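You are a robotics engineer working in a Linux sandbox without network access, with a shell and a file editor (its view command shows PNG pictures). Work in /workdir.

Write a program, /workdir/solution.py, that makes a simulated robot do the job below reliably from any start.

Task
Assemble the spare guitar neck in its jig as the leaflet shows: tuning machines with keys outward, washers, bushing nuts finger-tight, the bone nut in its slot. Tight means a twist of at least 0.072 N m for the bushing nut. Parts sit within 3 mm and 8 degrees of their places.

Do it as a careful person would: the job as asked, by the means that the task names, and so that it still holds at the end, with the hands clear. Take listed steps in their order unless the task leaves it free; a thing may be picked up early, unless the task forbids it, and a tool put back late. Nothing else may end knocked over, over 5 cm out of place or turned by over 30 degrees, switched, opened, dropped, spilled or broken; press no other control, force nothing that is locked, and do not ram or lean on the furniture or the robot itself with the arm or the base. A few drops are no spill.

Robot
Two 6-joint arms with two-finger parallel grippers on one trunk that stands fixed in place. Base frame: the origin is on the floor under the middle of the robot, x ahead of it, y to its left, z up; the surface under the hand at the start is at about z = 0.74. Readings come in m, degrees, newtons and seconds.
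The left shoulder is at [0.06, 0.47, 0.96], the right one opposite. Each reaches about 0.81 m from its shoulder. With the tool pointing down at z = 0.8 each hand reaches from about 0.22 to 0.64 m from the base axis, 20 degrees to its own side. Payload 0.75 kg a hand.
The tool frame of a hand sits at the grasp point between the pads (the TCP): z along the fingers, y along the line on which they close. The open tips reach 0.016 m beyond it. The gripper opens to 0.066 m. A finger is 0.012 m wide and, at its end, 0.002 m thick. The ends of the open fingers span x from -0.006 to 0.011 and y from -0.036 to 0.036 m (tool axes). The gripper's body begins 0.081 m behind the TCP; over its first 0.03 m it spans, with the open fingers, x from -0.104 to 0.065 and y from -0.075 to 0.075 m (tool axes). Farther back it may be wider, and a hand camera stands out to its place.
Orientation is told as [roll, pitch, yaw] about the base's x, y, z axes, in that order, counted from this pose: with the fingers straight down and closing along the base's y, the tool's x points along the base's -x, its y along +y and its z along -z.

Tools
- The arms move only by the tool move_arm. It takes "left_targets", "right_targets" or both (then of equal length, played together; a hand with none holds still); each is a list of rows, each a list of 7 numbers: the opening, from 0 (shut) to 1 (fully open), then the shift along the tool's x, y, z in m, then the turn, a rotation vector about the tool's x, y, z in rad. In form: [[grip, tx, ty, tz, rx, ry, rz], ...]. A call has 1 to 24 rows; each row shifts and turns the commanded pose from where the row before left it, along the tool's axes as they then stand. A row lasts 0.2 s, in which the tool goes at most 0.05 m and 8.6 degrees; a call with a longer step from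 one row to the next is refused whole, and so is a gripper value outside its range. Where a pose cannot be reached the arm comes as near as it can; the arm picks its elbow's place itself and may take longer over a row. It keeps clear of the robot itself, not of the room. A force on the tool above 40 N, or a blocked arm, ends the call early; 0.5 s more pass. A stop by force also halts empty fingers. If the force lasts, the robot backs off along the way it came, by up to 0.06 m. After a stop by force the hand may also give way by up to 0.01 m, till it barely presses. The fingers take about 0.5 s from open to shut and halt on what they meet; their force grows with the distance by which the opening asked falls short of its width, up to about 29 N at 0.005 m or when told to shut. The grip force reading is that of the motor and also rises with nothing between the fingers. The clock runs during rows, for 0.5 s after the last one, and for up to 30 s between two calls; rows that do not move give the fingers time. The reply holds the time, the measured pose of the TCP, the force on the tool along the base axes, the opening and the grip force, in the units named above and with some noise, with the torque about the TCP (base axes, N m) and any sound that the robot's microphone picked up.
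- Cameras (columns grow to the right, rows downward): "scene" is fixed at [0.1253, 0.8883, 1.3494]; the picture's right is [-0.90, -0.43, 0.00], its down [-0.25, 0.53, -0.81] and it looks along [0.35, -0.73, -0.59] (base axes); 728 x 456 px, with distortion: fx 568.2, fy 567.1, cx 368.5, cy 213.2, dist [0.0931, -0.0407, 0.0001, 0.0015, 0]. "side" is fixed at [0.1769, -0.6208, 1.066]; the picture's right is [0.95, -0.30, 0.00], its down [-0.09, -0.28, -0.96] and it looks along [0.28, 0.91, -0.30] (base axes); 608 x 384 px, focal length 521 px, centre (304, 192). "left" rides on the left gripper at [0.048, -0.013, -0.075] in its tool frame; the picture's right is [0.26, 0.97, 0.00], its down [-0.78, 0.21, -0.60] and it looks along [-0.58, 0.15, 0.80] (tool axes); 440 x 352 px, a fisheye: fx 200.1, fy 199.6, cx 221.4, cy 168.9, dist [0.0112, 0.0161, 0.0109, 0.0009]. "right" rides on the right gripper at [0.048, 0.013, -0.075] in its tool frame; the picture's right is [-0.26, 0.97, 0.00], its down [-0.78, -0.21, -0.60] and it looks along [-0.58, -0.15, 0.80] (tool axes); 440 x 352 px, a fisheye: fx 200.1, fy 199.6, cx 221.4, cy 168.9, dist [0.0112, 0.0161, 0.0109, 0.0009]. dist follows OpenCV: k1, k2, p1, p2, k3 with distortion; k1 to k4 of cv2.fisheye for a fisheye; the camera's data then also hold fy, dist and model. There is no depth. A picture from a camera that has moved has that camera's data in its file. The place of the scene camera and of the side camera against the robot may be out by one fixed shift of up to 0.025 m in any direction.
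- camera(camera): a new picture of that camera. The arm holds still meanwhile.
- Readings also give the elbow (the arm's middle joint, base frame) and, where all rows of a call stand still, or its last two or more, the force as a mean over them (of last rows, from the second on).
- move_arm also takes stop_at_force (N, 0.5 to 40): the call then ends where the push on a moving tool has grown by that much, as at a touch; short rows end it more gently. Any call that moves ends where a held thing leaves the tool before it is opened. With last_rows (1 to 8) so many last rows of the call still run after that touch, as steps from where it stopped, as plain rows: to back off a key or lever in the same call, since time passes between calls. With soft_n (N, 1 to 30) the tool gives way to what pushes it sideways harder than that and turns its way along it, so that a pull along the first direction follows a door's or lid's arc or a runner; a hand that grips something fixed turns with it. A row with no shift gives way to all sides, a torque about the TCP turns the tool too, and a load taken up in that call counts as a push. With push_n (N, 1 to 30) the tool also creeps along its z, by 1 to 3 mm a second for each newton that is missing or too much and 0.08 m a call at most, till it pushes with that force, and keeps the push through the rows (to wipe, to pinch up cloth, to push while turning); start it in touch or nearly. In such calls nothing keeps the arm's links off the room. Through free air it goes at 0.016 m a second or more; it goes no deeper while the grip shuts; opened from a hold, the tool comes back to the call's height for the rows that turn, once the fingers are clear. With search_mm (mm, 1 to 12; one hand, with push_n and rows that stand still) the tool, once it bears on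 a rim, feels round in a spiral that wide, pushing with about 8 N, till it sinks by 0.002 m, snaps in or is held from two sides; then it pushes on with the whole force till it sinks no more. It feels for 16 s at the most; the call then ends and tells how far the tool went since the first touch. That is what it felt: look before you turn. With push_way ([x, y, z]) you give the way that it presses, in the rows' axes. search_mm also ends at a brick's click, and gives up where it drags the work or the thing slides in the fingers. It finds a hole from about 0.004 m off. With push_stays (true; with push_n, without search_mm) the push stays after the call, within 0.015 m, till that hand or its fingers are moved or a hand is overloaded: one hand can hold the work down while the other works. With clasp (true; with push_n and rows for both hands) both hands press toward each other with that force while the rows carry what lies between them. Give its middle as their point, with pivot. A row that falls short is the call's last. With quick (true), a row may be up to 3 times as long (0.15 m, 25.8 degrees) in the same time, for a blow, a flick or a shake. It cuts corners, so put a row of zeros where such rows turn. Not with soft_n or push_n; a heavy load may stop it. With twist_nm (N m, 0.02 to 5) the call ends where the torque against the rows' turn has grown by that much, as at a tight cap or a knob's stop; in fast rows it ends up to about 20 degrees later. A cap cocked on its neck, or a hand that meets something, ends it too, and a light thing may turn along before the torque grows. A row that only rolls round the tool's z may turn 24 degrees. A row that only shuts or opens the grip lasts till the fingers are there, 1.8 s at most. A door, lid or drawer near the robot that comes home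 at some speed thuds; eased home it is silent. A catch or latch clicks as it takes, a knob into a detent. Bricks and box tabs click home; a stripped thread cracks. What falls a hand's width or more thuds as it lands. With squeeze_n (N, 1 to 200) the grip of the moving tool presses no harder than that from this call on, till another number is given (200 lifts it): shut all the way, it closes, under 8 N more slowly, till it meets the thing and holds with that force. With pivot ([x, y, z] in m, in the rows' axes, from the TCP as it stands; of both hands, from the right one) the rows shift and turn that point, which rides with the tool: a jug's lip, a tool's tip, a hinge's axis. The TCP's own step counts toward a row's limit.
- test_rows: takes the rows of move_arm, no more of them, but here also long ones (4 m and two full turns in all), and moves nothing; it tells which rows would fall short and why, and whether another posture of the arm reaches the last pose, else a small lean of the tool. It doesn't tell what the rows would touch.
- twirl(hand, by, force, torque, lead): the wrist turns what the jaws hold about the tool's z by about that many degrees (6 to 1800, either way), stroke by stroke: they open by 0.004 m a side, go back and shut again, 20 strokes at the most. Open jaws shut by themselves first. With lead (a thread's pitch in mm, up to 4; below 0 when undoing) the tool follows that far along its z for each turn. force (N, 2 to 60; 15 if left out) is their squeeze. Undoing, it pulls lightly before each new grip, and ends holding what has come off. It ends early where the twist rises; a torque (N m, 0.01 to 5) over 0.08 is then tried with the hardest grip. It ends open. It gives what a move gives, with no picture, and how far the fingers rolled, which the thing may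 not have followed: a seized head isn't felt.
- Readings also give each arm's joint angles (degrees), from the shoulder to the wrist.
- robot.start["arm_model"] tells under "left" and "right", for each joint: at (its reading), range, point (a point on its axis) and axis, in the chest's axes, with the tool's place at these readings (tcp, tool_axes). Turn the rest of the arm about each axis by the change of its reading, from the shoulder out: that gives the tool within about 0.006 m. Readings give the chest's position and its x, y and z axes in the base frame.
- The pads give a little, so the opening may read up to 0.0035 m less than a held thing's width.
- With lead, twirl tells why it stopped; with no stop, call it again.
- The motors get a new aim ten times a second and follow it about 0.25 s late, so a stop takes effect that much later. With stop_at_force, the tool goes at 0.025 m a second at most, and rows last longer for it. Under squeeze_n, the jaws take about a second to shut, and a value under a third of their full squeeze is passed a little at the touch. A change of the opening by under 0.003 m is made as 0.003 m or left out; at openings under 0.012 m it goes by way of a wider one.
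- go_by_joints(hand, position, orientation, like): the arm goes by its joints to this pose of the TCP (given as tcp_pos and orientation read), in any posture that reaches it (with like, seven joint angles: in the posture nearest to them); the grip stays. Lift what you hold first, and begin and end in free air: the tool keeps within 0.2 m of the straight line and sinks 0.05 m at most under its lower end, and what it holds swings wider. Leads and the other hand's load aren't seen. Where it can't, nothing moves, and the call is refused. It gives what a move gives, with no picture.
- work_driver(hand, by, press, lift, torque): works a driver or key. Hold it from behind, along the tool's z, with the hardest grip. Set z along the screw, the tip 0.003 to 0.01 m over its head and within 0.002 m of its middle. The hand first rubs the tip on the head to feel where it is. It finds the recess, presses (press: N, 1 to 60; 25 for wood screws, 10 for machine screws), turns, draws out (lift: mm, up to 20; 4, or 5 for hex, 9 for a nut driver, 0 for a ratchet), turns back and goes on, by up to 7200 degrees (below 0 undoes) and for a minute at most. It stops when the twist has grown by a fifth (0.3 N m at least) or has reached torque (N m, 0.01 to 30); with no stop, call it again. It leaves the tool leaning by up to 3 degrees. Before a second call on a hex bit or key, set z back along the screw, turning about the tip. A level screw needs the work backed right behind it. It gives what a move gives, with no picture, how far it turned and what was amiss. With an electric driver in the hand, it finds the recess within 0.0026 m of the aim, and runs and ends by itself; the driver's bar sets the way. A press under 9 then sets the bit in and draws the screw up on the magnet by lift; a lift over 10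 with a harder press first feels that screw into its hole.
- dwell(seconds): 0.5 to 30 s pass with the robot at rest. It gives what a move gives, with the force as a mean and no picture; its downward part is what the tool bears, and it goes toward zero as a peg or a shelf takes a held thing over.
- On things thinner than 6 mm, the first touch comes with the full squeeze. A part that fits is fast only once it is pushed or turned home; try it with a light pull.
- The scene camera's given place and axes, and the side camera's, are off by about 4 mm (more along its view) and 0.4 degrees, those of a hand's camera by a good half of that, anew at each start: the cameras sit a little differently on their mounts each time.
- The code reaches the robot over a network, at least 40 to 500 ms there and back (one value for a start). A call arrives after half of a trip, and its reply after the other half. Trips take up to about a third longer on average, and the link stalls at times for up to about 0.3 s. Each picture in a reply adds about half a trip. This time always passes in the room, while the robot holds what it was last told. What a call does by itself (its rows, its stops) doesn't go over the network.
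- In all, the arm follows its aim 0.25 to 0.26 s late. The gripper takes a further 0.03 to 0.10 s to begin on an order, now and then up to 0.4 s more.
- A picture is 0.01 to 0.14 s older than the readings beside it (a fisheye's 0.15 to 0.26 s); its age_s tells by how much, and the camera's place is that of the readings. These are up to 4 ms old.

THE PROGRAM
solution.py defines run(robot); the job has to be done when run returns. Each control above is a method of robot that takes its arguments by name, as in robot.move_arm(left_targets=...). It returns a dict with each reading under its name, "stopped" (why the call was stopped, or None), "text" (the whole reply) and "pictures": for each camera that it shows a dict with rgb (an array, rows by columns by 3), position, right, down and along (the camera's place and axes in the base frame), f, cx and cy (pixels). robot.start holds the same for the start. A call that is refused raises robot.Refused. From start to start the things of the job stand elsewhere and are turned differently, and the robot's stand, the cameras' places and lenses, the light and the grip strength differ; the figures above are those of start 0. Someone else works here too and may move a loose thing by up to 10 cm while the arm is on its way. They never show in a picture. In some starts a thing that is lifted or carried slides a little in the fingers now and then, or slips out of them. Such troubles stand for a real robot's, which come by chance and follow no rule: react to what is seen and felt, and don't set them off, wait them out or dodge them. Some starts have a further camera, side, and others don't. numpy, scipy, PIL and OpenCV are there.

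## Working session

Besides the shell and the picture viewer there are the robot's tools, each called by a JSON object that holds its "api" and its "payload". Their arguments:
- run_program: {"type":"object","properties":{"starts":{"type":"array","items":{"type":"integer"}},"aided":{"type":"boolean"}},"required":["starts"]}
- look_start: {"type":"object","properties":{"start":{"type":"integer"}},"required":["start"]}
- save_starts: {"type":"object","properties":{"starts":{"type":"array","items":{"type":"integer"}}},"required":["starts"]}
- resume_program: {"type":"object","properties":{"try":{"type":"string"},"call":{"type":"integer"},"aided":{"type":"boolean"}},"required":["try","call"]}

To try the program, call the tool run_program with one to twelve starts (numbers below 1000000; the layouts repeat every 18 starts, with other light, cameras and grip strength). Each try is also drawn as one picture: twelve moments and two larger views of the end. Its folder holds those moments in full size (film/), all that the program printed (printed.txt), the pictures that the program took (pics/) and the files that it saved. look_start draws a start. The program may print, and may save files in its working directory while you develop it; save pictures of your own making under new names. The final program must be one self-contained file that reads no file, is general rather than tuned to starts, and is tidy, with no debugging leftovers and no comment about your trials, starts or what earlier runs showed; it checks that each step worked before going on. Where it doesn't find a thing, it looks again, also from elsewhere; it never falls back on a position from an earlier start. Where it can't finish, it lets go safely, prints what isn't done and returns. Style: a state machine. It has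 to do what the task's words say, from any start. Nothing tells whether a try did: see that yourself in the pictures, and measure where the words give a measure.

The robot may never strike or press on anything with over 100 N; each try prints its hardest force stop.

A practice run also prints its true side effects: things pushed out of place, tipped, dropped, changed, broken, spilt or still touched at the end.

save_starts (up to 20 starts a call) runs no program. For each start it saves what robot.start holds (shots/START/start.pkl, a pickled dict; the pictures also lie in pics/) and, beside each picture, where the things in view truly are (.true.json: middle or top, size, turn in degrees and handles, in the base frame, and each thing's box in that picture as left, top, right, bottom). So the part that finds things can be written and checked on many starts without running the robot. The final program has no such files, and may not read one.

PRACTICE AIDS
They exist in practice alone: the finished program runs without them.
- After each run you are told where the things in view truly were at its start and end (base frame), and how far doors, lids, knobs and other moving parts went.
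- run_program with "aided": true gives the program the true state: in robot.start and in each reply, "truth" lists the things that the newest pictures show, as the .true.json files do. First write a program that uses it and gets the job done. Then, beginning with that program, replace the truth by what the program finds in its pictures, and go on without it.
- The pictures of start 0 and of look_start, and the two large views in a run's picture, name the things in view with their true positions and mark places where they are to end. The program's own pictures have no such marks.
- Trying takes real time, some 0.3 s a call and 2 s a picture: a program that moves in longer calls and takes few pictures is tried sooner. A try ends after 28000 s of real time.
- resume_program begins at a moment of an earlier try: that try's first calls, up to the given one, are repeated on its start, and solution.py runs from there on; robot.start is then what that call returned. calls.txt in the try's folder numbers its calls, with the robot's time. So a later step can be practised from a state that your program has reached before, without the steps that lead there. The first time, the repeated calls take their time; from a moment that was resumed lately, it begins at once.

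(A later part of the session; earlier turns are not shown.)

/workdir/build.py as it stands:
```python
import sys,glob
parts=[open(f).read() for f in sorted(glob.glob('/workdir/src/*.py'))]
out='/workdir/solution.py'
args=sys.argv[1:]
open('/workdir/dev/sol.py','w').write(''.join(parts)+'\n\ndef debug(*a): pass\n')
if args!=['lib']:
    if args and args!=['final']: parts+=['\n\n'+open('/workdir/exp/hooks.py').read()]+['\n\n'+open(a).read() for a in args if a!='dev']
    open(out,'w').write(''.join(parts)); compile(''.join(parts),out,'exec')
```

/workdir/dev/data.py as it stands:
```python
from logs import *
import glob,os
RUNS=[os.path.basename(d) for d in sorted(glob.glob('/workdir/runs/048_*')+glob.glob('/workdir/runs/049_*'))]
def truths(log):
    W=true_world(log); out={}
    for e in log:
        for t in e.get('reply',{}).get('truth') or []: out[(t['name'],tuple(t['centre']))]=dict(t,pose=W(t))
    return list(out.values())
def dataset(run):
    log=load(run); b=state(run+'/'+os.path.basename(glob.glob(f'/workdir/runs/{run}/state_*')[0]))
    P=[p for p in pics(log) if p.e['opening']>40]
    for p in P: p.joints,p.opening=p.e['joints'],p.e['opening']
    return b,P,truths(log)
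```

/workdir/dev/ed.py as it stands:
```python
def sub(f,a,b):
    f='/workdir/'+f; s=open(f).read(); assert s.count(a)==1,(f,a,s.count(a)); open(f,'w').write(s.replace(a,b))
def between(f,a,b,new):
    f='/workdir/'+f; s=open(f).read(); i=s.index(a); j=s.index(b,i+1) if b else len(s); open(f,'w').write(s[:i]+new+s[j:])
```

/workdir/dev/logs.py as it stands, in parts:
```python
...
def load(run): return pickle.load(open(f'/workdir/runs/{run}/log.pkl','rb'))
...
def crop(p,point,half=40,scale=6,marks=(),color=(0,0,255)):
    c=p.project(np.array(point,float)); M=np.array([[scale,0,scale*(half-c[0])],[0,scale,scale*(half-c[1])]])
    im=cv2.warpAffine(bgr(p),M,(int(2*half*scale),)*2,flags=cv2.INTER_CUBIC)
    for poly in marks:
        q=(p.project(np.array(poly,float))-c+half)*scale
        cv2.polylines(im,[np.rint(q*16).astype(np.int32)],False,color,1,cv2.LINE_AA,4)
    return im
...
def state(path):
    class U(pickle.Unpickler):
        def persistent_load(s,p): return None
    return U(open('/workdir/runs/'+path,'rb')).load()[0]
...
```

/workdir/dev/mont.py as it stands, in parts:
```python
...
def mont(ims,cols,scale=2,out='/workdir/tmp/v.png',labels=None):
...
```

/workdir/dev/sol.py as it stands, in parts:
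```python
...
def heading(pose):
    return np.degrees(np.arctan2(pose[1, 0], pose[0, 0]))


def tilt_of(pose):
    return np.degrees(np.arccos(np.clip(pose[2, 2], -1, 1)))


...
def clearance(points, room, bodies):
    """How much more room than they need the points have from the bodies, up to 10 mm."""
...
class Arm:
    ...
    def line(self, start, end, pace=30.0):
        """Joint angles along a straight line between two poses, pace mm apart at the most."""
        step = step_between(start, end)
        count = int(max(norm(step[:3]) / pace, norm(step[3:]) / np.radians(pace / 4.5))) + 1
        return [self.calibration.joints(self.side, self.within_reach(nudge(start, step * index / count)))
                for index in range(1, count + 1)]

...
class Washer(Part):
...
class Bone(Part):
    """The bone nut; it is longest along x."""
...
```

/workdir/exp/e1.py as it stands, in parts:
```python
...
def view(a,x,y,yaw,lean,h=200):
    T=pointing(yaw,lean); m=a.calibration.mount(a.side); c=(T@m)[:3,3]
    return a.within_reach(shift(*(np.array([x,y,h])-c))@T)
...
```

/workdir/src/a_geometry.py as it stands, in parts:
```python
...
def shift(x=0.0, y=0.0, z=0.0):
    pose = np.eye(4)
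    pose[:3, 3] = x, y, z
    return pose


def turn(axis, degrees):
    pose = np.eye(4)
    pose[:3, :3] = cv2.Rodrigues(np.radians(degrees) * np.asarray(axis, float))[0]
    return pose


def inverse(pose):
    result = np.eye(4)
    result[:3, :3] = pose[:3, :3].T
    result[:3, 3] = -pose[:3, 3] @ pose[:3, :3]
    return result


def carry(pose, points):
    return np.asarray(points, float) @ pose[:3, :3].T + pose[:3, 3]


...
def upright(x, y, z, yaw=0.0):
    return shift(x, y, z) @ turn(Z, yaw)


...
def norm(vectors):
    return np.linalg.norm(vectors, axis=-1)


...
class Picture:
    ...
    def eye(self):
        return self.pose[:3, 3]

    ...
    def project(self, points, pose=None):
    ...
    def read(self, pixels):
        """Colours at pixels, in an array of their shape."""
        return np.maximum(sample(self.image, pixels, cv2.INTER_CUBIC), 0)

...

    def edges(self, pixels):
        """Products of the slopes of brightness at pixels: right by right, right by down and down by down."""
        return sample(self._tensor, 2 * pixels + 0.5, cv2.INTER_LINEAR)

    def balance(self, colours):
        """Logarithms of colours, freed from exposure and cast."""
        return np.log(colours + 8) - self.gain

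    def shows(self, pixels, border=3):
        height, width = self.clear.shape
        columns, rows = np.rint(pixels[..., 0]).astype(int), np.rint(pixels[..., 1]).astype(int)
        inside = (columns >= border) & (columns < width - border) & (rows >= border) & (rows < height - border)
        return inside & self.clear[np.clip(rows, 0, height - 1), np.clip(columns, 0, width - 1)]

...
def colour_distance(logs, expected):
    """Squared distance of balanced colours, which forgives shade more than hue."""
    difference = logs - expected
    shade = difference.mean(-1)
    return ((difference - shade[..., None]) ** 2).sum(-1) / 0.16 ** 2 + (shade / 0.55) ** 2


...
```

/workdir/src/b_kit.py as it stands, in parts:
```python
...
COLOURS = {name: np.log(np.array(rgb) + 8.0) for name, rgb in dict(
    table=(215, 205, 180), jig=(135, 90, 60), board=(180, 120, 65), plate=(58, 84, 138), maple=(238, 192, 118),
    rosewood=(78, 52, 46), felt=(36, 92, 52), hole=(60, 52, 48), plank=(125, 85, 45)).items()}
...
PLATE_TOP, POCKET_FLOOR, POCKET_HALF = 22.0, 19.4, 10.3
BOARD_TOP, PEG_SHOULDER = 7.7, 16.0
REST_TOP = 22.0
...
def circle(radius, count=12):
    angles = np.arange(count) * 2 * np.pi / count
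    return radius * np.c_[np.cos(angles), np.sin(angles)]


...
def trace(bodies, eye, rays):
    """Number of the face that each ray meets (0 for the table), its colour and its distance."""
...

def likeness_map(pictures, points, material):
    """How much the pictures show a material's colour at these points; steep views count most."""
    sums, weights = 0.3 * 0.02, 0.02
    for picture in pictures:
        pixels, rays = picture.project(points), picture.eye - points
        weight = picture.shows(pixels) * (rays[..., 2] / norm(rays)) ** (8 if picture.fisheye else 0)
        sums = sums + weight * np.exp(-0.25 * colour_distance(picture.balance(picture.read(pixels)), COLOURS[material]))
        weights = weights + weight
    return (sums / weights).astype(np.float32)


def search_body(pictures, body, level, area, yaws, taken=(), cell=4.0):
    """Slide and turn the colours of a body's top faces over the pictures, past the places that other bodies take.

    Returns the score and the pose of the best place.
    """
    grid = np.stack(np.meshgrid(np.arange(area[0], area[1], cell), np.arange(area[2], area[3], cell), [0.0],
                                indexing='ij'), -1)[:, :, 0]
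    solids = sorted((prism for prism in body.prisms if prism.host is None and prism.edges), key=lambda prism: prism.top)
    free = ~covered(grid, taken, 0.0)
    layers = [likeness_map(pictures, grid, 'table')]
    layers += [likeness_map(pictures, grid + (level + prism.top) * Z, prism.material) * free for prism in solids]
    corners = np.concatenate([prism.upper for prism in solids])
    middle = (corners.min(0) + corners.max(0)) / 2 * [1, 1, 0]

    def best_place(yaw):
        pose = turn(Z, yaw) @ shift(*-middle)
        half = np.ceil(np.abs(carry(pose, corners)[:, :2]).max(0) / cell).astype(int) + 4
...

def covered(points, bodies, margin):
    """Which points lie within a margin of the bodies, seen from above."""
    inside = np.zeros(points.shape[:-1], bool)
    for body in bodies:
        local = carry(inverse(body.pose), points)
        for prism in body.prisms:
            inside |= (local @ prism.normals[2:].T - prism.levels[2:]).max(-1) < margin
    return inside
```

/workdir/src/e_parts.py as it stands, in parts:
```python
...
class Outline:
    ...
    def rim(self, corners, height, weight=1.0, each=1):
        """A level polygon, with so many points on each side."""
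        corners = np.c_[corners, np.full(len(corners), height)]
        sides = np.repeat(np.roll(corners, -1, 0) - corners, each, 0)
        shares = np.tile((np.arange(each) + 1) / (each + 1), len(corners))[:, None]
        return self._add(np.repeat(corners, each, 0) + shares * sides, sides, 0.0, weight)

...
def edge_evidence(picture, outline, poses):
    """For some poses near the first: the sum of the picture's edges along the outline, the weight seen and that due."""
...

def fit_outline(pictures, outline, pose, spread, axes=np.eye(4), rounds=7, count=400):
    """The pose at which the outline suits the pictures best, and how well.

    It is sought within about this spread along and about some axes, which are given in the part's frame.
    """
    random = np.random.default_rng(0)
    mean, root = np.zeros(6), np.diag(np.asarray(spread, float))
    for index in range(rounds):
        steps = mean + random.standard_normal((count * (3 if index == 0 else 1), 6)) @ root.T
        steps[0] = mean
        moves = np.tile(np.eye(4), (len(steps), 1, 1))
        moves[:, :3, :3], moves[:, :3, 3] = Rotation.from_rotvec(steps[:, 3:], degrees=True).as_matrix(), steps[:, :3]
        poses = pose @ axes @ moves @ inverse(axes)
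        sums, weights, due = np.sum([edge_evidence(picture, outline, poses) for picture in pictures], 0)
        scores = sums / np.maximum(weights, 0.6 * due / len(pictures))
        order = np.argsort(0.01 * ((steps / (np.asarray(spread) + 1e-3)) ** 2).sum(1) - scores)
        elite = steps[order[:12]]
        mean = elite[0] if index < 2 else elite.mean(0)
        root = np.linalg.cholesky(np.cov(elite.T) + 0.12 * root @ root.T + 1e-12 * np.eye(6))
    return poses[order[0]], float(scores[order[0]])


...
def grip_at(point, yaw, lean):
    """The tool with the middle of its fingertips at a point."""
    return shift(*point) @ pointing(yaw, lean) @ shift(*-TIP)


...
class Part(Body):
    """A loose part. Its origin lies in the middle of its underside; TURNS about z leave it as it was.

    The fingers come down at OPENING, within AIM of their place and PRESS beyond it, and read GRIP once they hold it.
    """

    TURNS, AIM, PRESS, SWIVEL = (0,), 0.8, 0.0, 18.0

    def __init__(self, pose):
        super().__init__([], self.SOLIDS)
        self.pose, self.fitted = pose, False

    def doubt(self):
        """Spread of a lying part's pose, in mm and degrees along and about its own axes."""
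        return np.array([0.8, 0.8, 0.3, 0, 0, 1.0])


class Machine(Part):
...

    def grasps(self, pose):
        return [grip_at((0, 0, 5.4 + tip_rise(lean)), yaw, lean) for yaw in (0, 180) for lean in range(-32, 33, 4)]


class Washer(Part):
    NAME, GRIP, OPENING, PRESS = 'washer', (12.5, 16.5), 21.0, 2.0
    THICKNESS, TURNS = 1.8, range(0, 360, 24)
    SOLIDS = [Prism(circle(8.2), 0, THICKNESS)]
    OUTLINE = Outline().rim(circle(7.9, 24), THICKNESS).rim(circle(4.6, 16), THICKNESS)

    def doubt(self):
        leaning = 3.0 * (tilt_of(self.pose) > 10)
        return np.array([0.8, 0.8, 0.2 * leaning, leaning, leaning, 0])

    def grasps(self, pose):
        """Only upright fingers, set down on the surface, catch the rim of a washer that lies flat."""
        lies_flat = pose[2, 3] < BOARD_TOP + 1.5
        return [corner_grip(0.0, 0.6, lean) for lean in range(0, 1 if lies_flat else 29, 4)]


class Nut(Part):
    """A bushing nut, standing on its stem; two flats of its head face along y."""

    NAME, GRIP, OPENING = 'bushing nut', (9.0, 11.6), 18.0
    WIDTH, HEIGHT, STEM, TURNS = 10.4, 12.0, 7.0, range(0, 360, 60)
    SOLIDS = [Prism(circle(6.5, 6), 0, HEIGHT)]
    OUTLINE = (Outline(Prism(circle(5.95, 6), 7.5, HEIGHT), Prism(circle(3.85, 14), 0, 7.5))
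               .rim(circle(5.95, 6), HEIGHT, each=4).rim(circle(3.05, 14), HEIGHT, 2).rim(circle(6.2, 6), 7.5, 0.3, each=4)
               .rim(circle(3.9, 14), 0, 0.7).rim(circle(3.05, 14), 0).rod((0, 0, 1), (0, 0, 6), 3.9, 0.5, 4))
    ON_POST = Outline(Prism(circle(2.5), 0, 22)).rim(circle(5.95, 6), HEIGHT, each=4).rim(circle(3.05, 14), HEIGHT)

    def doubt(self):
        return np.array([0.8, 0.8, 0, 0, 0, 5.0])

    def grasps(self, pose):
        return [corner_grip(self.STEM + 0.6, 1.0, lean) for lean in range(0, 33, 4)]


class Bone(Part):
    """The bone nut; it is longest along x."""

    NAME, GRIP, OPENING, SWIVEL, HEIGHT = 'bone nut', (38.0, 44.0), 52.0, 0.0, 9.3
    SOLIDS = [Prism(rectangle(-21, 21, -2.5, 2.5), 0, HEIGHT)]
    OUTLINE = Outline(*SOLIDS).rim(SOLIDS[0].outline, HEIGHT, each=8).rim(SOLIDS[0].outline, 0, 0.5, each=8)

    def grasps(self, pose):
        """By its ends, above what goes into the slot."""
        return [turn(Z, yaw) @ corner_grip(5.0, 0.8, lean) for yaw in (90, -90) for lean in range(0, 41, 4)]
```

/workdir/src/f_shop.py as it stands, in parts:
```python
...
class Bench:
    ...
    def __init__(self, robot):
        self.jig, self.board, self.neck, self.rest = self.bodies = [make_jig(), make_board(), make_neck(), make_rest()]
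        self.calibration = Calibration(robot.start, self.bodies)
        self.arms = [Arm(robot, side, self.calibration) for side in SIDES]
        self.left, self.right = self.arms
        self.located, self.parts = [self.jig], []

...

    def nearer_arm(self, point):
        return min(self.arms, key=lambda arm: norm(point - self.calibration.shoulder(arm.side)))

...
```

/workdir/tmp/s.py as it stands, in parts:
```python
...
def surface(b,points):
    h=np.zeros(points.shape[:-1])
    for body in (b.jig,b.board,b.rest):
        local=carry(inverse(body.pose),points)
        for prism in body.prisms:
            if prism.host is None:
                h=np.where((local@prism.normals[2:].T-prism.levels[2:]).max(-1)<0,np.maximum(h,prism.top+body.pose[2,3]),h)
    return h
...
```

View /workdir/tmp/v.png

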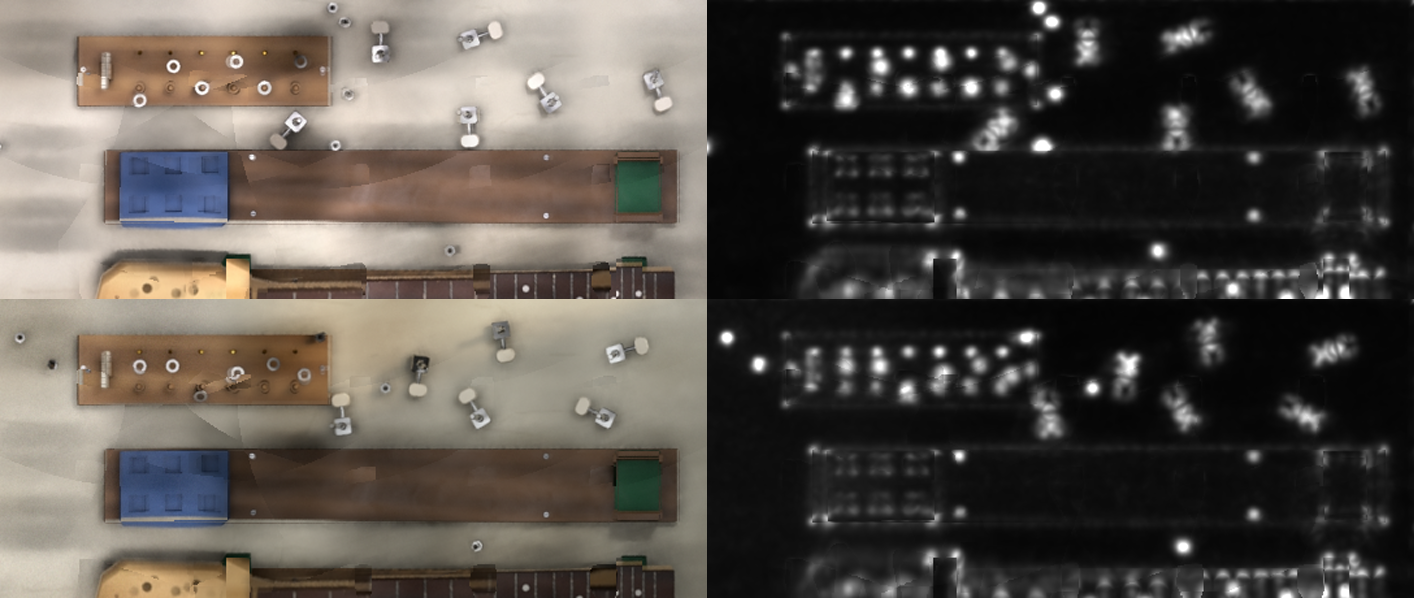

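```bash
cd /workdir && cat > tmp/e.py <<'EOF'
from ed import *
sub('src/a_geometry.py','''    def edges(self, pixels):''','''    def clutter(self):
        """How strongly edges run in all directions near each pixel, as they do on a small part."""
        tensor = cv2.GaussianBlur(cv2.resize(self._tensor, None, fx=0.5, fy=0.5, interpolation=cv2.INTER_AREA), (0, 0), 3)
        right, both, down = tensor.transpose(2, 0, 1)
        return np.sqrt(np.maximum((right + down) / 2 - np.hypot((right - down) / 2, both), 0))

    def view_of(self, points):
        """How well the picture shows these points: the nearer and the steeper, the better."""
        rays = self.eye - points
        return self.shows(self.project(points)) * (rays[..., 2] / norm(rays)) ** 6 * (200 / norm(rays)) ** 2

    def edges(self, pixels):''')
between('src/b_kit.py','def likeness_map(','def search_body(','''def likeness_map(pictures, points, material):
    """How much the pictures show a material's colour at these points."""
    sums, weights = 0.3 * 0.02, 0.02
    for picture in pictures:
        pixels = picture.project(points)
        weight = picture.view_of(points) if picture.fisheye else picture.shows(pixels)
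        sums = sums + weight * np.exp(-0.25 * colour_distance(picture.balance(picture.read(pixels)), COLOURS[material]))
        weights = weights + weight
    return (sums / weights).astype(np.float32)


def table_grid(area, cell):
    return np.stack(np.meshgrid(np.arange(area[0], area[1], cell), np.arange(area[2], area[3], cell), [0.0],
                                indexing='ij'), -1)[:, :, 0]


''')
between('src/b_kit.py','''    grid = np.stack(np.meshgrid(np.arange(area[0], area[1], cell), np.arange(area[2], area[3], cell), [0.0],
                                indexing='ij'), -1)[:, :, 0]
    solids''','    solids = sorted','    grid = table_grid(area, cell)\n')
sub('src/b_kit.py',"free = ~covered(grid, taken, 0.0)","free = surface(grid, taken) == 0")
between('src/b_kit.py','def covered(',None,'''def surface(points, bodies):
    """Height of the bodies' tops, or of the table, under these points."""
    heights = np.zeros(np.shape(points)[:-1])
    for body in bodies:
        local = carry(inverse(body.pose), points)
        for prism in body.prisms:
            if prism.host is None:
                inside = (local @ prism.normals[2:].T - prism.levels[2:]).max(-1) < 0
                heights = np.maximum(heights, inside * (body.pose[2, 3] + prism.top))
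    return heights
''')
sub('src/e_parts.py',"    TURNS, AIM, PRESS, SWIVEL = (0,), 0.8, 0.0, 18.0\n","    TURNS, AIM, PRESS, SWIVEL = (0,), 0.8, 0.0, 18.0\n    POSTURES, SEARCH = [], 3.0\n")
sub('src/e_parts.py',"""    def grasps(self, pose):
        return [grip_at((0, 0, 5.4""","""    POSTURES, SEARCH = [(np.eye(4), range(0, 360, 6))], 8.0

    def grasps(self, pose):
        return [grip_at((0, 0, 5.4""")
sub('src/e_parts.py',""".rim(circle(4.6, 16), THICKNESS)
""",""".rim(circle(4.6, 16), THICKNESS)
    POSTURES, SEARCH = [(np.eye(4), [0]), (shift(z=PEG_SHOULDER - BOARD_TOP), [0]),
                        (shift(z=4.6) @ turn(Y, 35), range(0, 360, 30))], 6.0
""")
sub('src/e_parts.py',""".rim(circle(3.05, 14), HEIGHT)

""",""".rim(circle(3.05, 14), HEIGHT)
    POSTURES = [(np.eye(4), range(0, 60, 15)), (shift(z=HEIGHT) @ turn(X, 180), range(0, 60, 15))]

""")
sub('src/e_parts.py',"""0, 0.5, each=8)
""","""0, 0.5, each=8)
    POSTURES, SEARCH = [(shift(z=PEDESTAL - BOARD_TOP), range(0, 180, 6))], 10.0
""")
sub('src/b_kit.py',"BOARD_TOP, PEG_SHOULDER = 7.7, 16.0","BOARD_TOP, PEG_SHOULDER, PEDESTAL = 7.7, 16.0, 15.3")
EOF
dev/py tmp/e.py; cat > src/l_finder.py <<'EOF'


# ---------------------------------------------------------------- finding the small parts

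KINDS = (Machine, Bone, Washer, Nut)
WORK_AREA = (-219, 170, -270, 620)


def views_of(bench, pictures, point, count=3):
    """The pictures that show a place best, with nothing in the way."""
    around = point + np.c_[circle(7, 4), np.zeros(4)]
    views = []
    for picture in pictures:
        quality, ray = picture.view_of(around).min(), point - picture.eye
        if quality > 0.02 and trace(bench.located, picture.eye, ray[None] / norm(ray))[2][0] > norm(ray) - 3:
            views.append((quality, picture))
    views.sort(key=lambda view: -view[0])
    return [picture for quality, picture in views[:count] if quality > 0.15 * views[0][0]]


def cluttered_spots(bench, pictures, area):
    """Places at which the pictures agree that something small lies on the table or on the kit."""
    grid = table_grid(area, 1.5)
    grid[..., 2] = surface(grid, bench.supports())
    sums, weights = 0.0, 1e-6
    for picture in pictures:
        weight = cv2.erode(picture.view_of(grid + 8 * Z), np.ones((7, 7)))
        clutter = cv2.remap(picture.clutter(), picture.project(grid + 8 * Z).astype(np.float32), None, cv2.INTER_LINEAR)
        sums, weights = sums + weight * np.log(clutter + 0.01), weights + weight
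    clutter = cv2.GaussianBlur((np.exp(sums / weights) - 0.01) * (weights > 0.03), (0, 0), 1)
    return grid[(clutter == cv2.dilate(clutter, np.ones((7, 7)))) & (clutter > 0.035)]


def recognise(bench, views, kind, spot):
    """The part of a kind that suits the views best near a spot, with how well it does."""
    offsets = table_grid(kind.SEARCH * np.array([-1, 1.01, -1, 1.01]), 1 + kind.SEARCH / 8 * (kind.SEARCH > 6)).reshape(-1, 3)
    places = spot * [1, 1, 0] + offsets[np.argsort(norm(offsets))]
    places[:, 2] = surface(places, bench.supports())
    found = []
    for posture, yaws in kind.POSTURES:
        best = (-1.0, None)
        for yaw in yaws:
            poses = np.tile(turn(Z, yaw) @ posture, (len(places), 1, 1))
            poses[:, :3, 3] += places
            scores = outline_scores(views[:2] if len(yaws) > 20 else views, kind.OUTLINE, poses)
            best = max(best, (scores.max(), poses[scores.argmax()]), key=lambda entry: entry[0])
        if best[0] > 0.3:
            level = inverse(best[1]) @ upright(*best[1][:3, 3])
            pose, score = fit_outline(views, kind.OUTLINE, best[1], (0.8, 0.8, 0, 0, 0, 180 / len(yaws) / len(kind.TURNS) if len(yaws) < 20 else 3), level, 4, 60)
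            found.append((score, kind(pose)))
    return found
EOF
cat > tmp/e.py <<'EOF'
from ed import *
sub('src/e_parts.py',"""def fit_outline(""",'''def outline_scores(pictures, outline, poses):
    sums, weights, due = np.sum([edge_evidence(picture, outline, poses) for picture in pictures], 0)
    return sums / np.maximum(weights, 0.6 * due / len(pictures))


def fit_outline(''')
sub('src/e_parts.py',"""        sums, weights, due = np.sum([edge_evidence(picture, outline, poses) for picture in pictures], 0)
        scores = sums / np.maximum(weights, 0.6 * due / len(pictures))
        order""","""        scores = outline_scores(pictures, outline, poses)
        order""")
sub('src/f_shop.py',"    def nearer_arm(",'''    def supports(self):
        """What a small part may lie on."""
        return [self.jig, self.board, self.rest] + [self.neck] * self.neck_seated

    def nearer_arm(''')
sub('src/f_shop.py',"self.located, self.parts = [self.jig], []","self.located, self.parts, self.neck_seated = [self.jig], [], False")
sub('dev/data.py',"    P=[p for p","    b.neck_seated=False\n    P=[p for p")
EOF
dev/py tmp/e.py; python3 build.py lib; cat > tmp/f.py <<'EOF'
from data import *
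import time,multiprocessing as mp
cv2.setNumThreads(1)
def job(r):
    b,P,T=dataset(r); t0=time.time()
    spots=cluttered_spots(b,P,WORK_AREA); out=[]
    for s in spots:
        V=views_of(b,P,s+8*Z)
        if V: out+=[(sc,p.NAME,p.pose,len(V)) for k in KINDS for sc,p in recognise(b,V,k,s)]
    print(r,len(spots),len(out),round(time.time()-t0),flush=True)
    pickle.dump((out,T),open(f'tmp/det_{r}.pkl','wb'))
if __name__=='__main__':
    with mp.Pool(2) as p: p.map(job,sys.argv[1:] or RUNS,1)
EOF
OMP_NUM_THREADS=1 OPENBLAS_NUM_THREADS=1 dev/py tmp/f.py 048_start11 049_start212
```

```text
049_start212 125 353 35
048_start11 141 380 41
```

```bash
cd /workdir && cat > tmp/g.py <<'EOF'
from data import *
for r in sys.argv[1:]:
    out,T=pickle.load(open(f'tmp/det_{r}.pkl','rb'))
    for name in('tuning machine','bone nut','washer','bushing nut'):
        keep=[]
        for sc,n,pose,v in sorted([o for o in out if o[1]==name],key=lambda o:-o[0]):
            if all(norm((pose-k[1])[:2,3])>(1.5 if abs(tilt_of(pose)-tilt_of(k[1]))<9 and abs(pose[2,3]-k[1][2,3])<2 else -1) for k in keep): keep.append((sc,pose,v))
        print(r,name)
        for sc,pose,v in keep[:{'tuning machine':9,'bone nut':3}.get(name,16)]:
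            c=carry(pose,{'tuning machine':(14.2,0,20),'bone nut':(0,0,4.6),'washer':(0,0,.9),'bushing nut':(0,0,6)}[name])
            d=min((norm(t['pose'][:3,3]-c),t['name'][:4],t['tilt']) for t in T)
            print('   %.2f'%sc,c.round(0),round(tilt_of(pose)),v,'%.1f %s %d'%d if d[0]<25 else '')
EOF
dev/py tmp/g.py 048_start11 049_start212
```

```text
048_start11 tuning machine
   1.16 [-65. 132.  20.] 0 3 0.6 tuni 0
   1.05 [-175.  355.   20.] 0 2 0.9 tuni 0
   1.05 [-111.  559.   20.] 0 3 0.4 tuni 0
   1.00 [-70. 340.  20.] 0 3 1.0 tuni 0
   0.98 [-108.  427.   20.] 0 3 1.2 tuni 0
   0.93 [-167.  239.   20.] 0 3 1.5 tuni 0
   0.80 [-111.  557.   20.] 0 2 1.0 tuni 0
   0.58 [-64. 340.  20.] 0 3 4.8 tuni 0
   0.49 [-115.   50.   28.] 0 2 20.8 wash 0
048_start11 bone nut
   1.24 [-135.  -78.   20.] 0 3 0.7 bone 0
   0.94 [ 91. 543.  12.] 0 1 
   0.81 [ 90. 495.  12.] 0 2 
048_start11 washer
   1.98 [-144.   70.    9.] 0 2 0.8 wash 0
   1.93 [-100.  -40.    9.] 0 3 0.8 wash 0
   1.92 [-114.  104.   17.] 0 3 0.4 wash 0
   1.86 [-138.   -0.    9.] 0 3 0.8 wash 0
   1.70 [-144.  147.    9.] 0 3 0.6 wash 0
   1.51 [-114.   32.   17.] 0 3 0.7 wash 0
   1.40 [-114.  106.   13.] 35 3 4.4 wash 0
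   1.12 [103. 540.  27.] 35 1 
   1.10 [-100.  -40.   13.] 35 3 4.0 wash 0
   1.05 [-138.   -0.   13.] 35 3 4.2 wash 0
   1.03 [-115.   34.   13.] 35 3 4.4 wash 0
   1.01 [109. 401.  11.] 35 2 
   0.98 [109. 413.  11.] 35 1 
   0.98 [-113.  108.    9.] 0 3 9.1 wash 0
   0.96 [ 98. 499.  11.] 35 2 
   0.95 [110. 376.  11.] 35 2 
048_start11 bushing nut
   1.54 [-206.  182.    6.] 0 2 21.8 bush 180
   1.39 [-48. 186.   6.] 0 3 
   1.37 [ -47. -204.    6.] 0 2 
   1.30 [-206.  182.    6.] 180 2 21.9 bush 180
   1.28 [ -46. -204.    6.] 180 2 
   1.23 [ 73. 319.   6.] 0 3 0.1 bush 0
   1.16 [-115.  105.   14.] 180 3 3.4 wash 0
   1.06 [ 73. 319.   6.] 180 3 0.2 bush 0
   1.05 [-115.  105.   14.] 0 3 3.4 wash 0
   1.04 [-190.  197.    6.] 180 2 0.1 bush 180
   1.01 [-48. 186.   6.] 180 3 
   0.98 [-107.  201.    6.] 180 3 
   0.96 [-190.  197.    6.] 0 2 0.2 bush 180
   0.86 [-107.  202.    6.] 0 3 
   0.81 [-113.   31.   14.] 180 3 3.5 wash 0
   0.81 [29. 92. 16.] 180 3 
049_start212 tuning machine
   1.12 [-83. 195.  20.] 0 3 1.4 tuni 0
   1.08 [-85. 486.  20.] 0 3 1.4 tuni 0
   1.07 [-157.  524.   20.] 0 3 1.2 tuni 0
   1.05 [-127.  283.   20.] 0 2 1.3 tuni 0
   1.05 [-90. 347.  20.] 0 3 0.9 tuni 0
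   0.88 [-167.  380.   20.] 0 2 2.0 tuni 0
   0.57 [-154.  525.   20.] 0 2 3.0 tuni 0
   0.46 [-159.  527.   20.] 0 2 4.9 tuni 0
   0.42 [-147.   67.   28.] 0 2 
049_start212 bone nut
   0.76 [ 90. 544.  12.] 0 1 
   0.73 [102. 511.  34.] 0 2 
   0.73 [111. 394.  18.] 0 2 
049_start212 washer
   1.97 [-129.   72.    9.] 0 3 0.8 wash 0
   1.94 [-137.  -40.    9.] 0 3 0.7 wash 0
   1.83 [-137.   -1.    9.] 0 3 0.6 wash 0
   1.73 [-127.  152.    9.] 0 3 0.8 wash 0
   1.45 [-139.  115.    9.] 0 2 0.7 wash 0
   1.18 [-103.   31.   13.] 35 2 0.4 wash 35
   1.16 [105. 476.  11.] 35 1 
   1.14 [-140.  114.   13.] 35 2 4.2 wash 0
   1.10 [-138.   -1.   13.] 35 3 4.1 wash 0
   1.10 [-129.   71.   13.] 35 3 4.4 wash 0
   1.04 [103. 537.  27.] 35 1 
   1.00 [-138.  -40.   13.] 35 3 4.1 wash 0
   1.00 [109. 391.  11.] 35 2 
   0.99 [-103.   33.    9.] 0 2 4.6 wash 35
   0.98 [-127.  152.   13.] 35 3 4.2 wash 0
   0.96 [109. 380.  11.] 35 2 
049_start212 bushing nut
   1.50 [-171. -177.    6.] 0 1 
   1.45 [-172.  168.   14.] 0 2 
   1.43 [-113.  244.    6.] 0 3 0.4 bush 0
   1.25 [-172. -177.    6.] 180 1 
   1.18 [ 70. 348.   6.] 180 3 0.2 bush 180
   1.12 [-113.  244.    6.] 180 3 0.4 bush 0
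   1.10 [-172.  168.   14.] 180 2 
   1.03 [-141. -140.    6.] 0 3 
   0.98 [-141. -140.    6.] 180 3 
   0.89 [ 70. 348.   6.] 0 3 0.2 bush 180
   0.83 [-141.  115.   14.] 180 2 5.2 wash 0
   0.75 [-139.   -2.   14.] 180 3 5.3 wash 0
   0.74 [-139.  -39.   14.] 180 3 5.0 wash 0
   0.70 [29. 92. 16.] 180 3 
   0.68 [-131.   74.   14.] 180 3 5.6 wash 0
   0.68 [29. 93. 16.] 0 3 
```

```bash
cd /workdir && cat > src/l_finder.py <<'EOF'


# ---------------------------------------------------------------- finding the small parts

KINDS = (Machine, Bone, Washer, Nut)
WORK_AREA = (-219, 170, -270, 620)


def views_of(bench, pictures, point, count=3):
    """The pictures that show a place best, with nothing in the way."""
    around = point + np.c_[circle(7, 4), np.zeros(4)]
    views = []
    for picture in pictures:
        quality, rays = picture.view_of(around).min(), around - picture.eye
        if quality > 0.02 and (trace(bench.located, picture.eye, rays / norm(rays)[:, None])[2] > norm(rays) - 6).all():
            views.append((quality, picture))
    views.sort(key=lambda view: -view[0])
    return [picture for quality, picture in views[:count] if quality > 0.15 * views[0][0]]


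def cluttered_spots(bench, pictures, area):
    """Places at which the pictures agree that something small lies on the table or on the kit."""
    grid = table_grid(area, 1.5)
    grid[..., 2] = surface(grid, bench.supports())
    sums, weights = 0.0, 1e-6
    for picture in pictures:
        weight = cv2.erode(picture.view_of(grid + 8 * Z), np.ones((7, 7)))
        clutter = cv2.remap(picture.clutter(), picture.project(grid + 8 * Z).astype(np.float32), None, cv2.INTER_LINEAR)
        sums, weights = sums + weight * np.log(clutter + 0.01), weights + weight
    clutter = cv2.GaussianBlur((np.exp(sums / weights) - 0.01) * (weights > 0.03), (0, 0), 1)
    return grid[(clutter == cv2.dilate(clutter, np.ones((7, 7)))) & (clutter > 0.03)]


def recognise(bench, views, kind, spot):
    """For each posture of a kind, the part that suits the views best near a spot."""
    offsets = table_grid(kind.SEARCH * np.array([-1, 1.01, -1, 1.01]), 2.0 if kind.SEARCH > 6 else 1.0).reshape(-1, 3)
    places = spot * [1, 1, 0] + offsets[np.argsort(norm(offsets))]
    places[:, 2] = surface(places, bench.supports())
    for posture, yaws in kind.POSTURES:
        best = (-1.0, None)
        for yaw in yaws:
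            poses = np.tile(turn(Z, yaw) @ posture, (len(places), 1, 1))
            poses[:, :3, 3] += places
            scores = outline_scores(views[:2] if len(yaws) > 20 else views, kind.OUTLINE, poses)
            best = max(best, (scores.max(), poses[scores.argmax()]), key=lambda entry: entry[0])
        if best[0] > 0.35:
            part = kind(best[1])
            part.pose, part.score = fit_outline(views, kind.OUTLINE, part.pose, (0.8, 0.8, 0, 0, 0, yaws.step / 2),
                                                part.level_axes(), 5, 60)
            yield part
EOF
cat > tmp/e.py <<'EOF'
from ed import *
sub('src/e_parts.py',"[(np.eye(4), [0]), (shift(z=PEG_SHOULDER - BOARD_TOP), [0]),","[(np.eye(4), range(1)), (shift(z=PEG_SHOULDER - BOARD_TOP), range(1)),")
sub('src/e_parts.py',"    def doubt(self):\n        \"\"\"Spread",'''    def level_axes(self):
        """The world's axes at the part's origin, in its own frame."""
        return inverse(self.pose) @ shift(*self.pose[:3, 3])

    def doubt(self):
        """Spread''')
sub('src/e_parts.py',"range(0, 180, 6))], 10.0","range(0, 180, 6))], 14.0")
sub('tmp/f.py',"[(sc,p.NAME,p.pose,len(V)) for k in KINDS for sc,p in recognise(b,V,k,s)]","[(p.score,p.NAME,p.pose,len(V)) for k in KINDS for p in recognise(b,V,k,s)]")
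EOF
dev/py tmp/e.py; python3 build.py lib; OMP_NUM_THREADS=1 OPENBLAS_NUM_THREADS=1 dev/py tmp/f.py | tr '\n' ';'
cat > tmp/g.py <<'EOF'
from data import *
K={k.NAME:k for k in KINDS}
MID={'tuning machine':(14.2,0,20),'bone nut':(0,0,4.6),'washer':(0,0,.9),'bushing nut':(0,0,6)}
ims=[];labs=[]
for r in RUNS:
    out,T=pickle.load(open(f'tmp/det_{r}.pkl','rb')); b=state(r+'/'+os.path.basename(glob.glob(f'/workdir/runs/{r}/state_*')[0]))
    keep=[]; line={n:[] for n in K}
    for sc,n,pose,v in sorted(out,key=lambda o:-o[0]-2*(o[1]=='tuning machine' and o[0]>.7)):
        if sc<.62: continue
        p=K[n](pose); pts=carry(pose,p.OUTLINE.points)
        if any(norm((carry(pose,MID[n])-carry(k.pose,MID[k.NAME]))[:2])<8 for k in keep): continue
        c=clearance(pts,0,keep+[b.jig,b.board,b.rest,b.neck])
        if c<-1.5: continue
        keep.append(p); m=carry(pose,MID[n])
        d=min([(norm(t['pose'][:3,3]-m),t['tilt']) for t in T if t['name']==n]+[(99,0)])
        line[n].append('%.2f'%sc+('^' if tilt_of(pose)>90 else '/' if tilt_of(pose)>9 else '')+('' if d[0]<2.2 and abs(d[1]-tilt_of(pose))<10 else '(%d,%d,%d)'%tuple(m))+('' if c>-.7 else 'c%.1f'%c))
    print(r); [print('   ',n[:4],*v) for n,v in line.items()]
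EOF
dev/py tmp/g.py
```

```text
048_start11 150 284 44;048_start23 176 310 51;048_start3 140 265 41;048_start7 157 266 46;049_start116 135 236 40;049_start154 159 300 47;049_start174 150 279 45;049_start193 145 270 41;049_start212 138 257 39;049_start231 149 268 42;049_start269 138 261 37;049_start56 174 294 50;049_start76 155 263 46;049_start96 144 258 43;048_start11
    tuni 1.17 1.06 1.05 1.00 0.98 0.93
    bone 1.35(37,520,54) 1.23 1.07(81,79,12) 1.03(-39,549,54) 0.95(90,543,12) 0.82(-195,174,12) 0.73(-39,521,54) 0.72(-33,499,22) 0.65(-22,-64,22)
    wash 2.00 1.93 1.93 1.87 1.70 1.51 0.80/(88,93,5)c-1.3 0.76(-51,122,9) 0.70/(-119,-81,13)c-1.2 0.69(-33,90,10) 0.66(-53,336,9) 0.65/(-114,68,13)c-1.5 0.64(-134,173,8) 0.64/(-114,-3,13)c-1.1 0.63/(32,-37,27)
    bush 1.57(-205,182,5) 1.40(-48,186,5) 1.38(-46,-204,5) 1.23 1.04^ 0.98^(-107,201,6) 0.81^(29,92,15)
048_start23
    tuni 1.18 1.17 1.05 1.03 1.00 0.97
    bone 1.10(37,520,54) 0.87(-29,553,41) 0.78(100,158,18) 0.77(118,110,18)c-0.7 0.70(-145,-77,19) 0.69(-224,604,12) 0.68(-108,215,12) 0.65(-217,159,12) 0.65(-24,498,22) 0.63(-220,-95,12) 0.62(-220,116,12)
    wash 2.19 1.84 1.74 1.72/(114,102,11) 1.67 1.66 1.59 1.21/(75,64,5) 0.71/(-114,32,13)c-1.3 0.68/(-114,104,13)c-1.2 0.62/(-224,168,5)
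    bush 1.88(-65,28,6) 1.68 1.62(-71,177,6) 1.38(29,-108,6) 1.34
048_start3
    tuni 1.25 1.17 1.08 1.07 1.00 0.90
    bone 1.26 1.05(81,79,12)c-0.9 0.83(-38,550,54) 0.64(-24,66,22)
    wash 1.88 1.88 1.80 1.60 0.73(-33,90,10) 0.70/(-118,-81,13)c-1.2 0.65(-140,560,9)c-0.9 0.63(-134,173,8)
    bush 1.82(-162,84,13) 1.44(-169,324,6) 1.37(-75,-10,6) 1.31 1.31(-59,-81,6) 1.26 0.76^(29,91,15)
048_start7
    tuni 1.49 1.10 1.04 0.99 0.93 0.91
    bone 1.16(36,520,54) 1.10(81,79,12)c-0.7 0.89(-39,549,54) 0.77(-124,5,19) 0.76(-123,-77,19) 0.68(-23,-64,22) 0.64(-32,498,22) 0.63(90,565,12)
    wash 2.04 1.86 1.81 1.70 1.56 1.16/ 0.63(-84,53,9)
    bush 1.62 1.57(-44,-97,6) 1.38(50,184,6) 1.28 1.19(-53,298,5) 0.68^(-35,89,16) 0.66^(29,92,15)
049_start116
    tuni 1.02 1.01 0.91 0.82 0.81 0.79
    bone 1.09(81,79,12)c-0.7 0.81(-139,-78,19) 0.77(-221,258,12) 0.77(-29,553,41) 0.71(-123,-77,19)
    wash 2.00 1.81 1.71 1.58 1.56 1.54 0.72(-134,173,8)
    bush 1.74 1.57(-77,105,6) 1.40(71,242,5) 1.32(-72,218,6) 1.29(53,78,6) 1.25 0.73^(-36,91,16)
049_start154
    tuni 1.18 1.12 1.09 1.04 1.04 0.98
    bone 1.22 1.14(81,79,12) 1.13(36,520,54) 0.83(-114,480,12) 0.80(-28,553,41) 0.78(-221,-27,12) 0.75(-121,-78,19)
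    wash 2.10 2.06 2.05 1.95 1.68 1.60 0.75(-51,471,9) 0.65/(82,538,27) 0.63/(-114,140,13)c-1.4
    bush 1.81(-66,35,5) 1.54(-89,-168,5) 1.49 1.30(49,71,6) 1.24 1.23(-33,-132,5) 0.68(29,92,15)
049_start174
    tuni 1.07 0.99 0.94 0.90 0.88 0.86(-169,574,20)
    bone 1.21 1.19(36,520,54) 1.06(81,80,12)c-0.8 0.89(-39,550,54) 0.83(-23,-65,22) 0.78(90,507,12)c-1.0 0.73(86,110,12) 0.67(-39,521,54) 0.64(79,64,12)
    wash 1.95 1.94 1.84 1.65 1.43 0.69(-52,119,9) 0.68(-33,90,10)
    bush 1.60(-61,26,6) 1.48 1.41 1.34(-57,-21,6) 1.18^(77,111,5) 1.04^(71,388,6) 0.75^(29,91,16)
049_start193
    tuni 1.16 1.09 1.05 1.03 0.99 0.88 0.68(-230,239,19)
    bone 1.13(81,79,12) 1.10 0.87(-195,3,12) 0.83(-39,549,54) 0.64(-49,500,12)
    wash 1.99 1.91 1.89 1.82 1.78 0.70/(-122,-80,13)c-1.3 0.65(-134,173,8) 0.64/(-114,140,13)c-1.5
    bush 1.53(-191,11,5) 1.46(-112,218,5) 1.41 1.15^ 1.03(-141,-164,5) 0.87^ 0.70^(-36,91,15)
049_start212
    tuni 1.11 1.08 1.07 1.06 1.05 0.88
    bone 1.25(36,520,54) 0.98(80,79,12) 0.90(-39,550,54) 0.74(-24,-65,22) 0.73(-142,-77,19)c-0.9 0.72(-24,66,22) 0.67(-23,504,22) 0.66(-32,502,22)
    wash 1.98 1.95 1.84 1.73 1.46 1.19/ 0.96/(88,92,5)c-1.2 0.78/(-118,-81,13)c-1.2 0.67/(82,538,27) 0.67(-33,90,10)
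    bush 1.50(-171,-176,6) 1.46(-171,168,13) 1.43 1.18^ 1.04(-140,-139,5) 0.69(29,92,15)
049_start231
    tuni 1.22 1.16 1.09 1.08 1.06 0.98
    bone 1.25(36,520,54) 1.24 1.11(80,79,12) 0.94(-39,549,54) 0.75(-196,152,12) 0.71(-67,19,12) 0.71(-122,-77,19) 0.63(-23,504,22)
    wash 2.01 1.93 1.90 1.85 1.66 1.29/ 0.92/(88,93,5)c-1.2 0.66(-141,557,0) 0.65(-32,90,10)
    bush 1.69(-68,29,5) 1.54(-68,88,6) 1.40(-188,138,6) 1.33(52,79,6) 1.25 1.24 0.75^(29,92,16)
049_start269
    tuni 1.14 1.09 1.00 0.96 0.84 0.76
    bone 1.17 1.09(36,520,54) 1.09(81,79,12)c-0.7 0.81(-29,553,41) 0.77(-24,66,22) 0.77(-117,22,19) 0.67(-23,504,22) 0.64(85,565,12) 0.63(-23,-65,22)
    wash 2.10 2.01 1.99 1.83 1.32/ 0.80/ 0.70/(-117,-81,13)c-1.1 0.68(-33,90,10) 0.66(-56,190,9)
    bush 1.50 1.37(-176,236,6) 1.35 1.33(-154,129,13) 1.28(-54,-88,6) 1.21 0.74^(29,91,16)
049_start56
    tuni 1.18 1.13 1.01 0.98 0.96 0.91
    bone 1.29 1.08(36,520,54) 1.04(81,79,12) 0.87(95,-68,12) 0.77(-39,550,54) 0.71(-24,565,22) 0.69(-233,2,12) 0.69(-122,-77,19)
    wash 1.97 1.88 1.87 1.87 1.79 1.62 0.80/(88,93,5)c-1.2 0.68/(-114,32,13)c-1.1 0.63/(102,-75,5) 0.63(-33,90,10)
    bush 1.81(-64,37,5) 1.58 1.36(-64,-120,6) 1.30(53,81,6) 1.25 1.17(-153,-144,5) 0.76(29,91,16)
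049_start76
    tuni 1.11 1.04 0.99 0.95 0.94 0.90
    bone 1.28 1.25(36,520,54) 0.74(-29,553,41) 0.69(83,566,12) 0.65(-24,65,22) 0.63(-88,596,12) 0.62(-24,78,22)
    wash 1.98 1.91 1.68 1.68 1.11/ 1.03/ 0.63(-52,521,9)
    bush 1.66(-164,-102,13) 1.65(-169,195,5) 1.54(-70,55,5) 1.25(54,137,5) 1.24 1.21^(-13,-137,6)
049_start96
    tuni 1.20 1.11 1.10 1.09 0.92 0.91
    bone 1.23 1.19(36,520,54) 1.09(80,79,12) 0.91(-39,549,54) 0.74(91,544,12) 0.72(-24,66,22) 0.69(-32,498,22) 0.67(-24,-64,22) 0.65(-23,504,22) 0.62(80,111,12)
    wash 2.01 1.93 1.93 1.87 1.63 1.19/ 0.75/(-117,-81,13)c-1.2 0.73/(-120,486,5) 0.71(-33,90,10) 0.65(-134,173,8) 0.63(-130,487,9)
    bush 1.62(-145,34,13) 1.47 1.19(39,-149,6) 1.08 1.08(-57,291,6) 0.87(88,249,6) 0.73^(29,92,16)
```

```bash
cd /workdir && cat > tmp/h.py <<'EOF'
from data import *
ims=[]
for r in RUNS:
    b,P,T=dataset(r); out,_=pickle.load(open(f'tmp/det_{r}.pkl','rb'))
    t=[t for t in T if t['name']=='bone nut'][0]; pose=upright(*t['pose'][:2,3],15.3)
    V=views_of(b,P,pose[:3,3]); q,s=fit_outline(V,Bone.OUTLINE,pose,(1,1,.5,0,0,1))
    L='%s bone %.2f %s %d'%(r,s,(q-pose)[:3,3],len(V))
    for t in T:
        if t['name']=='washer' and (t['tilt']>5 or r=='048_start3' and t['pose'][2,3]>15):
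            c=[(sc,pose) for sc,n,pose,v in out if n=='washer' and norm(carry(pose,(0,0,.9))-t['pose'][:3,3])<3]
            c=max(c,key=lambda e:e[0]) if c else None
            V=views_of(b,P,t['pose'][:3,3]); loc=carry(inverse(b.board.pose),t['pose'][:3,3]); 
            L+=' | %s t%d '%(loc.round(1),t['tilt'])+('none' if c is None else '%.2f c%.1f h%.0f'%(c[0],clearance(carry(c[1],Washer.OUTLINE.points),0,[b.board]),heading(c[1])))
            if t['tilt']>5: ims+=[crop(p,t['pose'][:3,3],16,4) for p in V[:2]]
    print(L)
mont(ims,10,1)
EOF
dev/py tmp/h.py
```

```text
048_start11 bone 1.26 [-0.78 -0.28 -0.41] 3
048_start23 bone 1.26 [-0.48  0.04 -0.38] 3
048_start3 bone 1.29 [-0.82 -0.32 -0.52] 3 | [20.5 68.9 17. ] t0 1.88 c1.0 h0 | [20.5 -3.1 17. ] t0 1.60 c0.5 h-0 | [ 20.5 -39.1  17. ] t0 1.88 c0.9 h-0 | [  9.5 -73.1  13. ] t36 none
048_start7 bone 1.28 [-1.01 -0.01 -0.01] 3 | [32.4 67.1 13. ] t32 1.16 c1.6 h-3
049_start116 bone 1.24 [-0.56 -0.15 -0.6 ] 3
049_start154 bone 1.27 [-0.46 -0.43 -0.16] 3
049_start174 bone 1.23 [-0.75 -0.07 -0.36] 3 | [ 8.3 -2.  13. ] t34 none
049_start193 bone 1.26 [-0.7  -0.36 -0.56] 3 | [ 31.5 107.8  13. ] t35 none
049_start212 bone 1.23 [-1.05  0.02 -0.15] 3 | [31.4 -3.9 13. ] t35 1.19 c1.6 h-2
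049_start231 bone 1.25 [-0.87 -0.19 -0.38] 3 | [ 30.5 -34.1  13. ] t35 1.29 c1.6 h27
049_start269 bone 1.20 [-0.9  -0.11 -0.16] 3 | [31.4 -1.9 13. ] t36 1.32 c1.6 h3 | [-15.6 -40.9  14. ] t40 0.80 c0.3 h-32
049_start56 bone 1.31 [-0.77 -0.14 -0.24] 3
049_start76 bone 1.29 [-0.77  0.03 -0.35] 3 | [-14.7  32.9  14. ] t39 1.03 c0.3 h2 | [-12.7 -74.1  13. ] t36 1.11 c1.6 h4
049_start96 bone 1.26 [-0.25 -0.38 -0.42] 3 | [-12.5 104.9  13. ] t35 1.19 c1.5 h5
```

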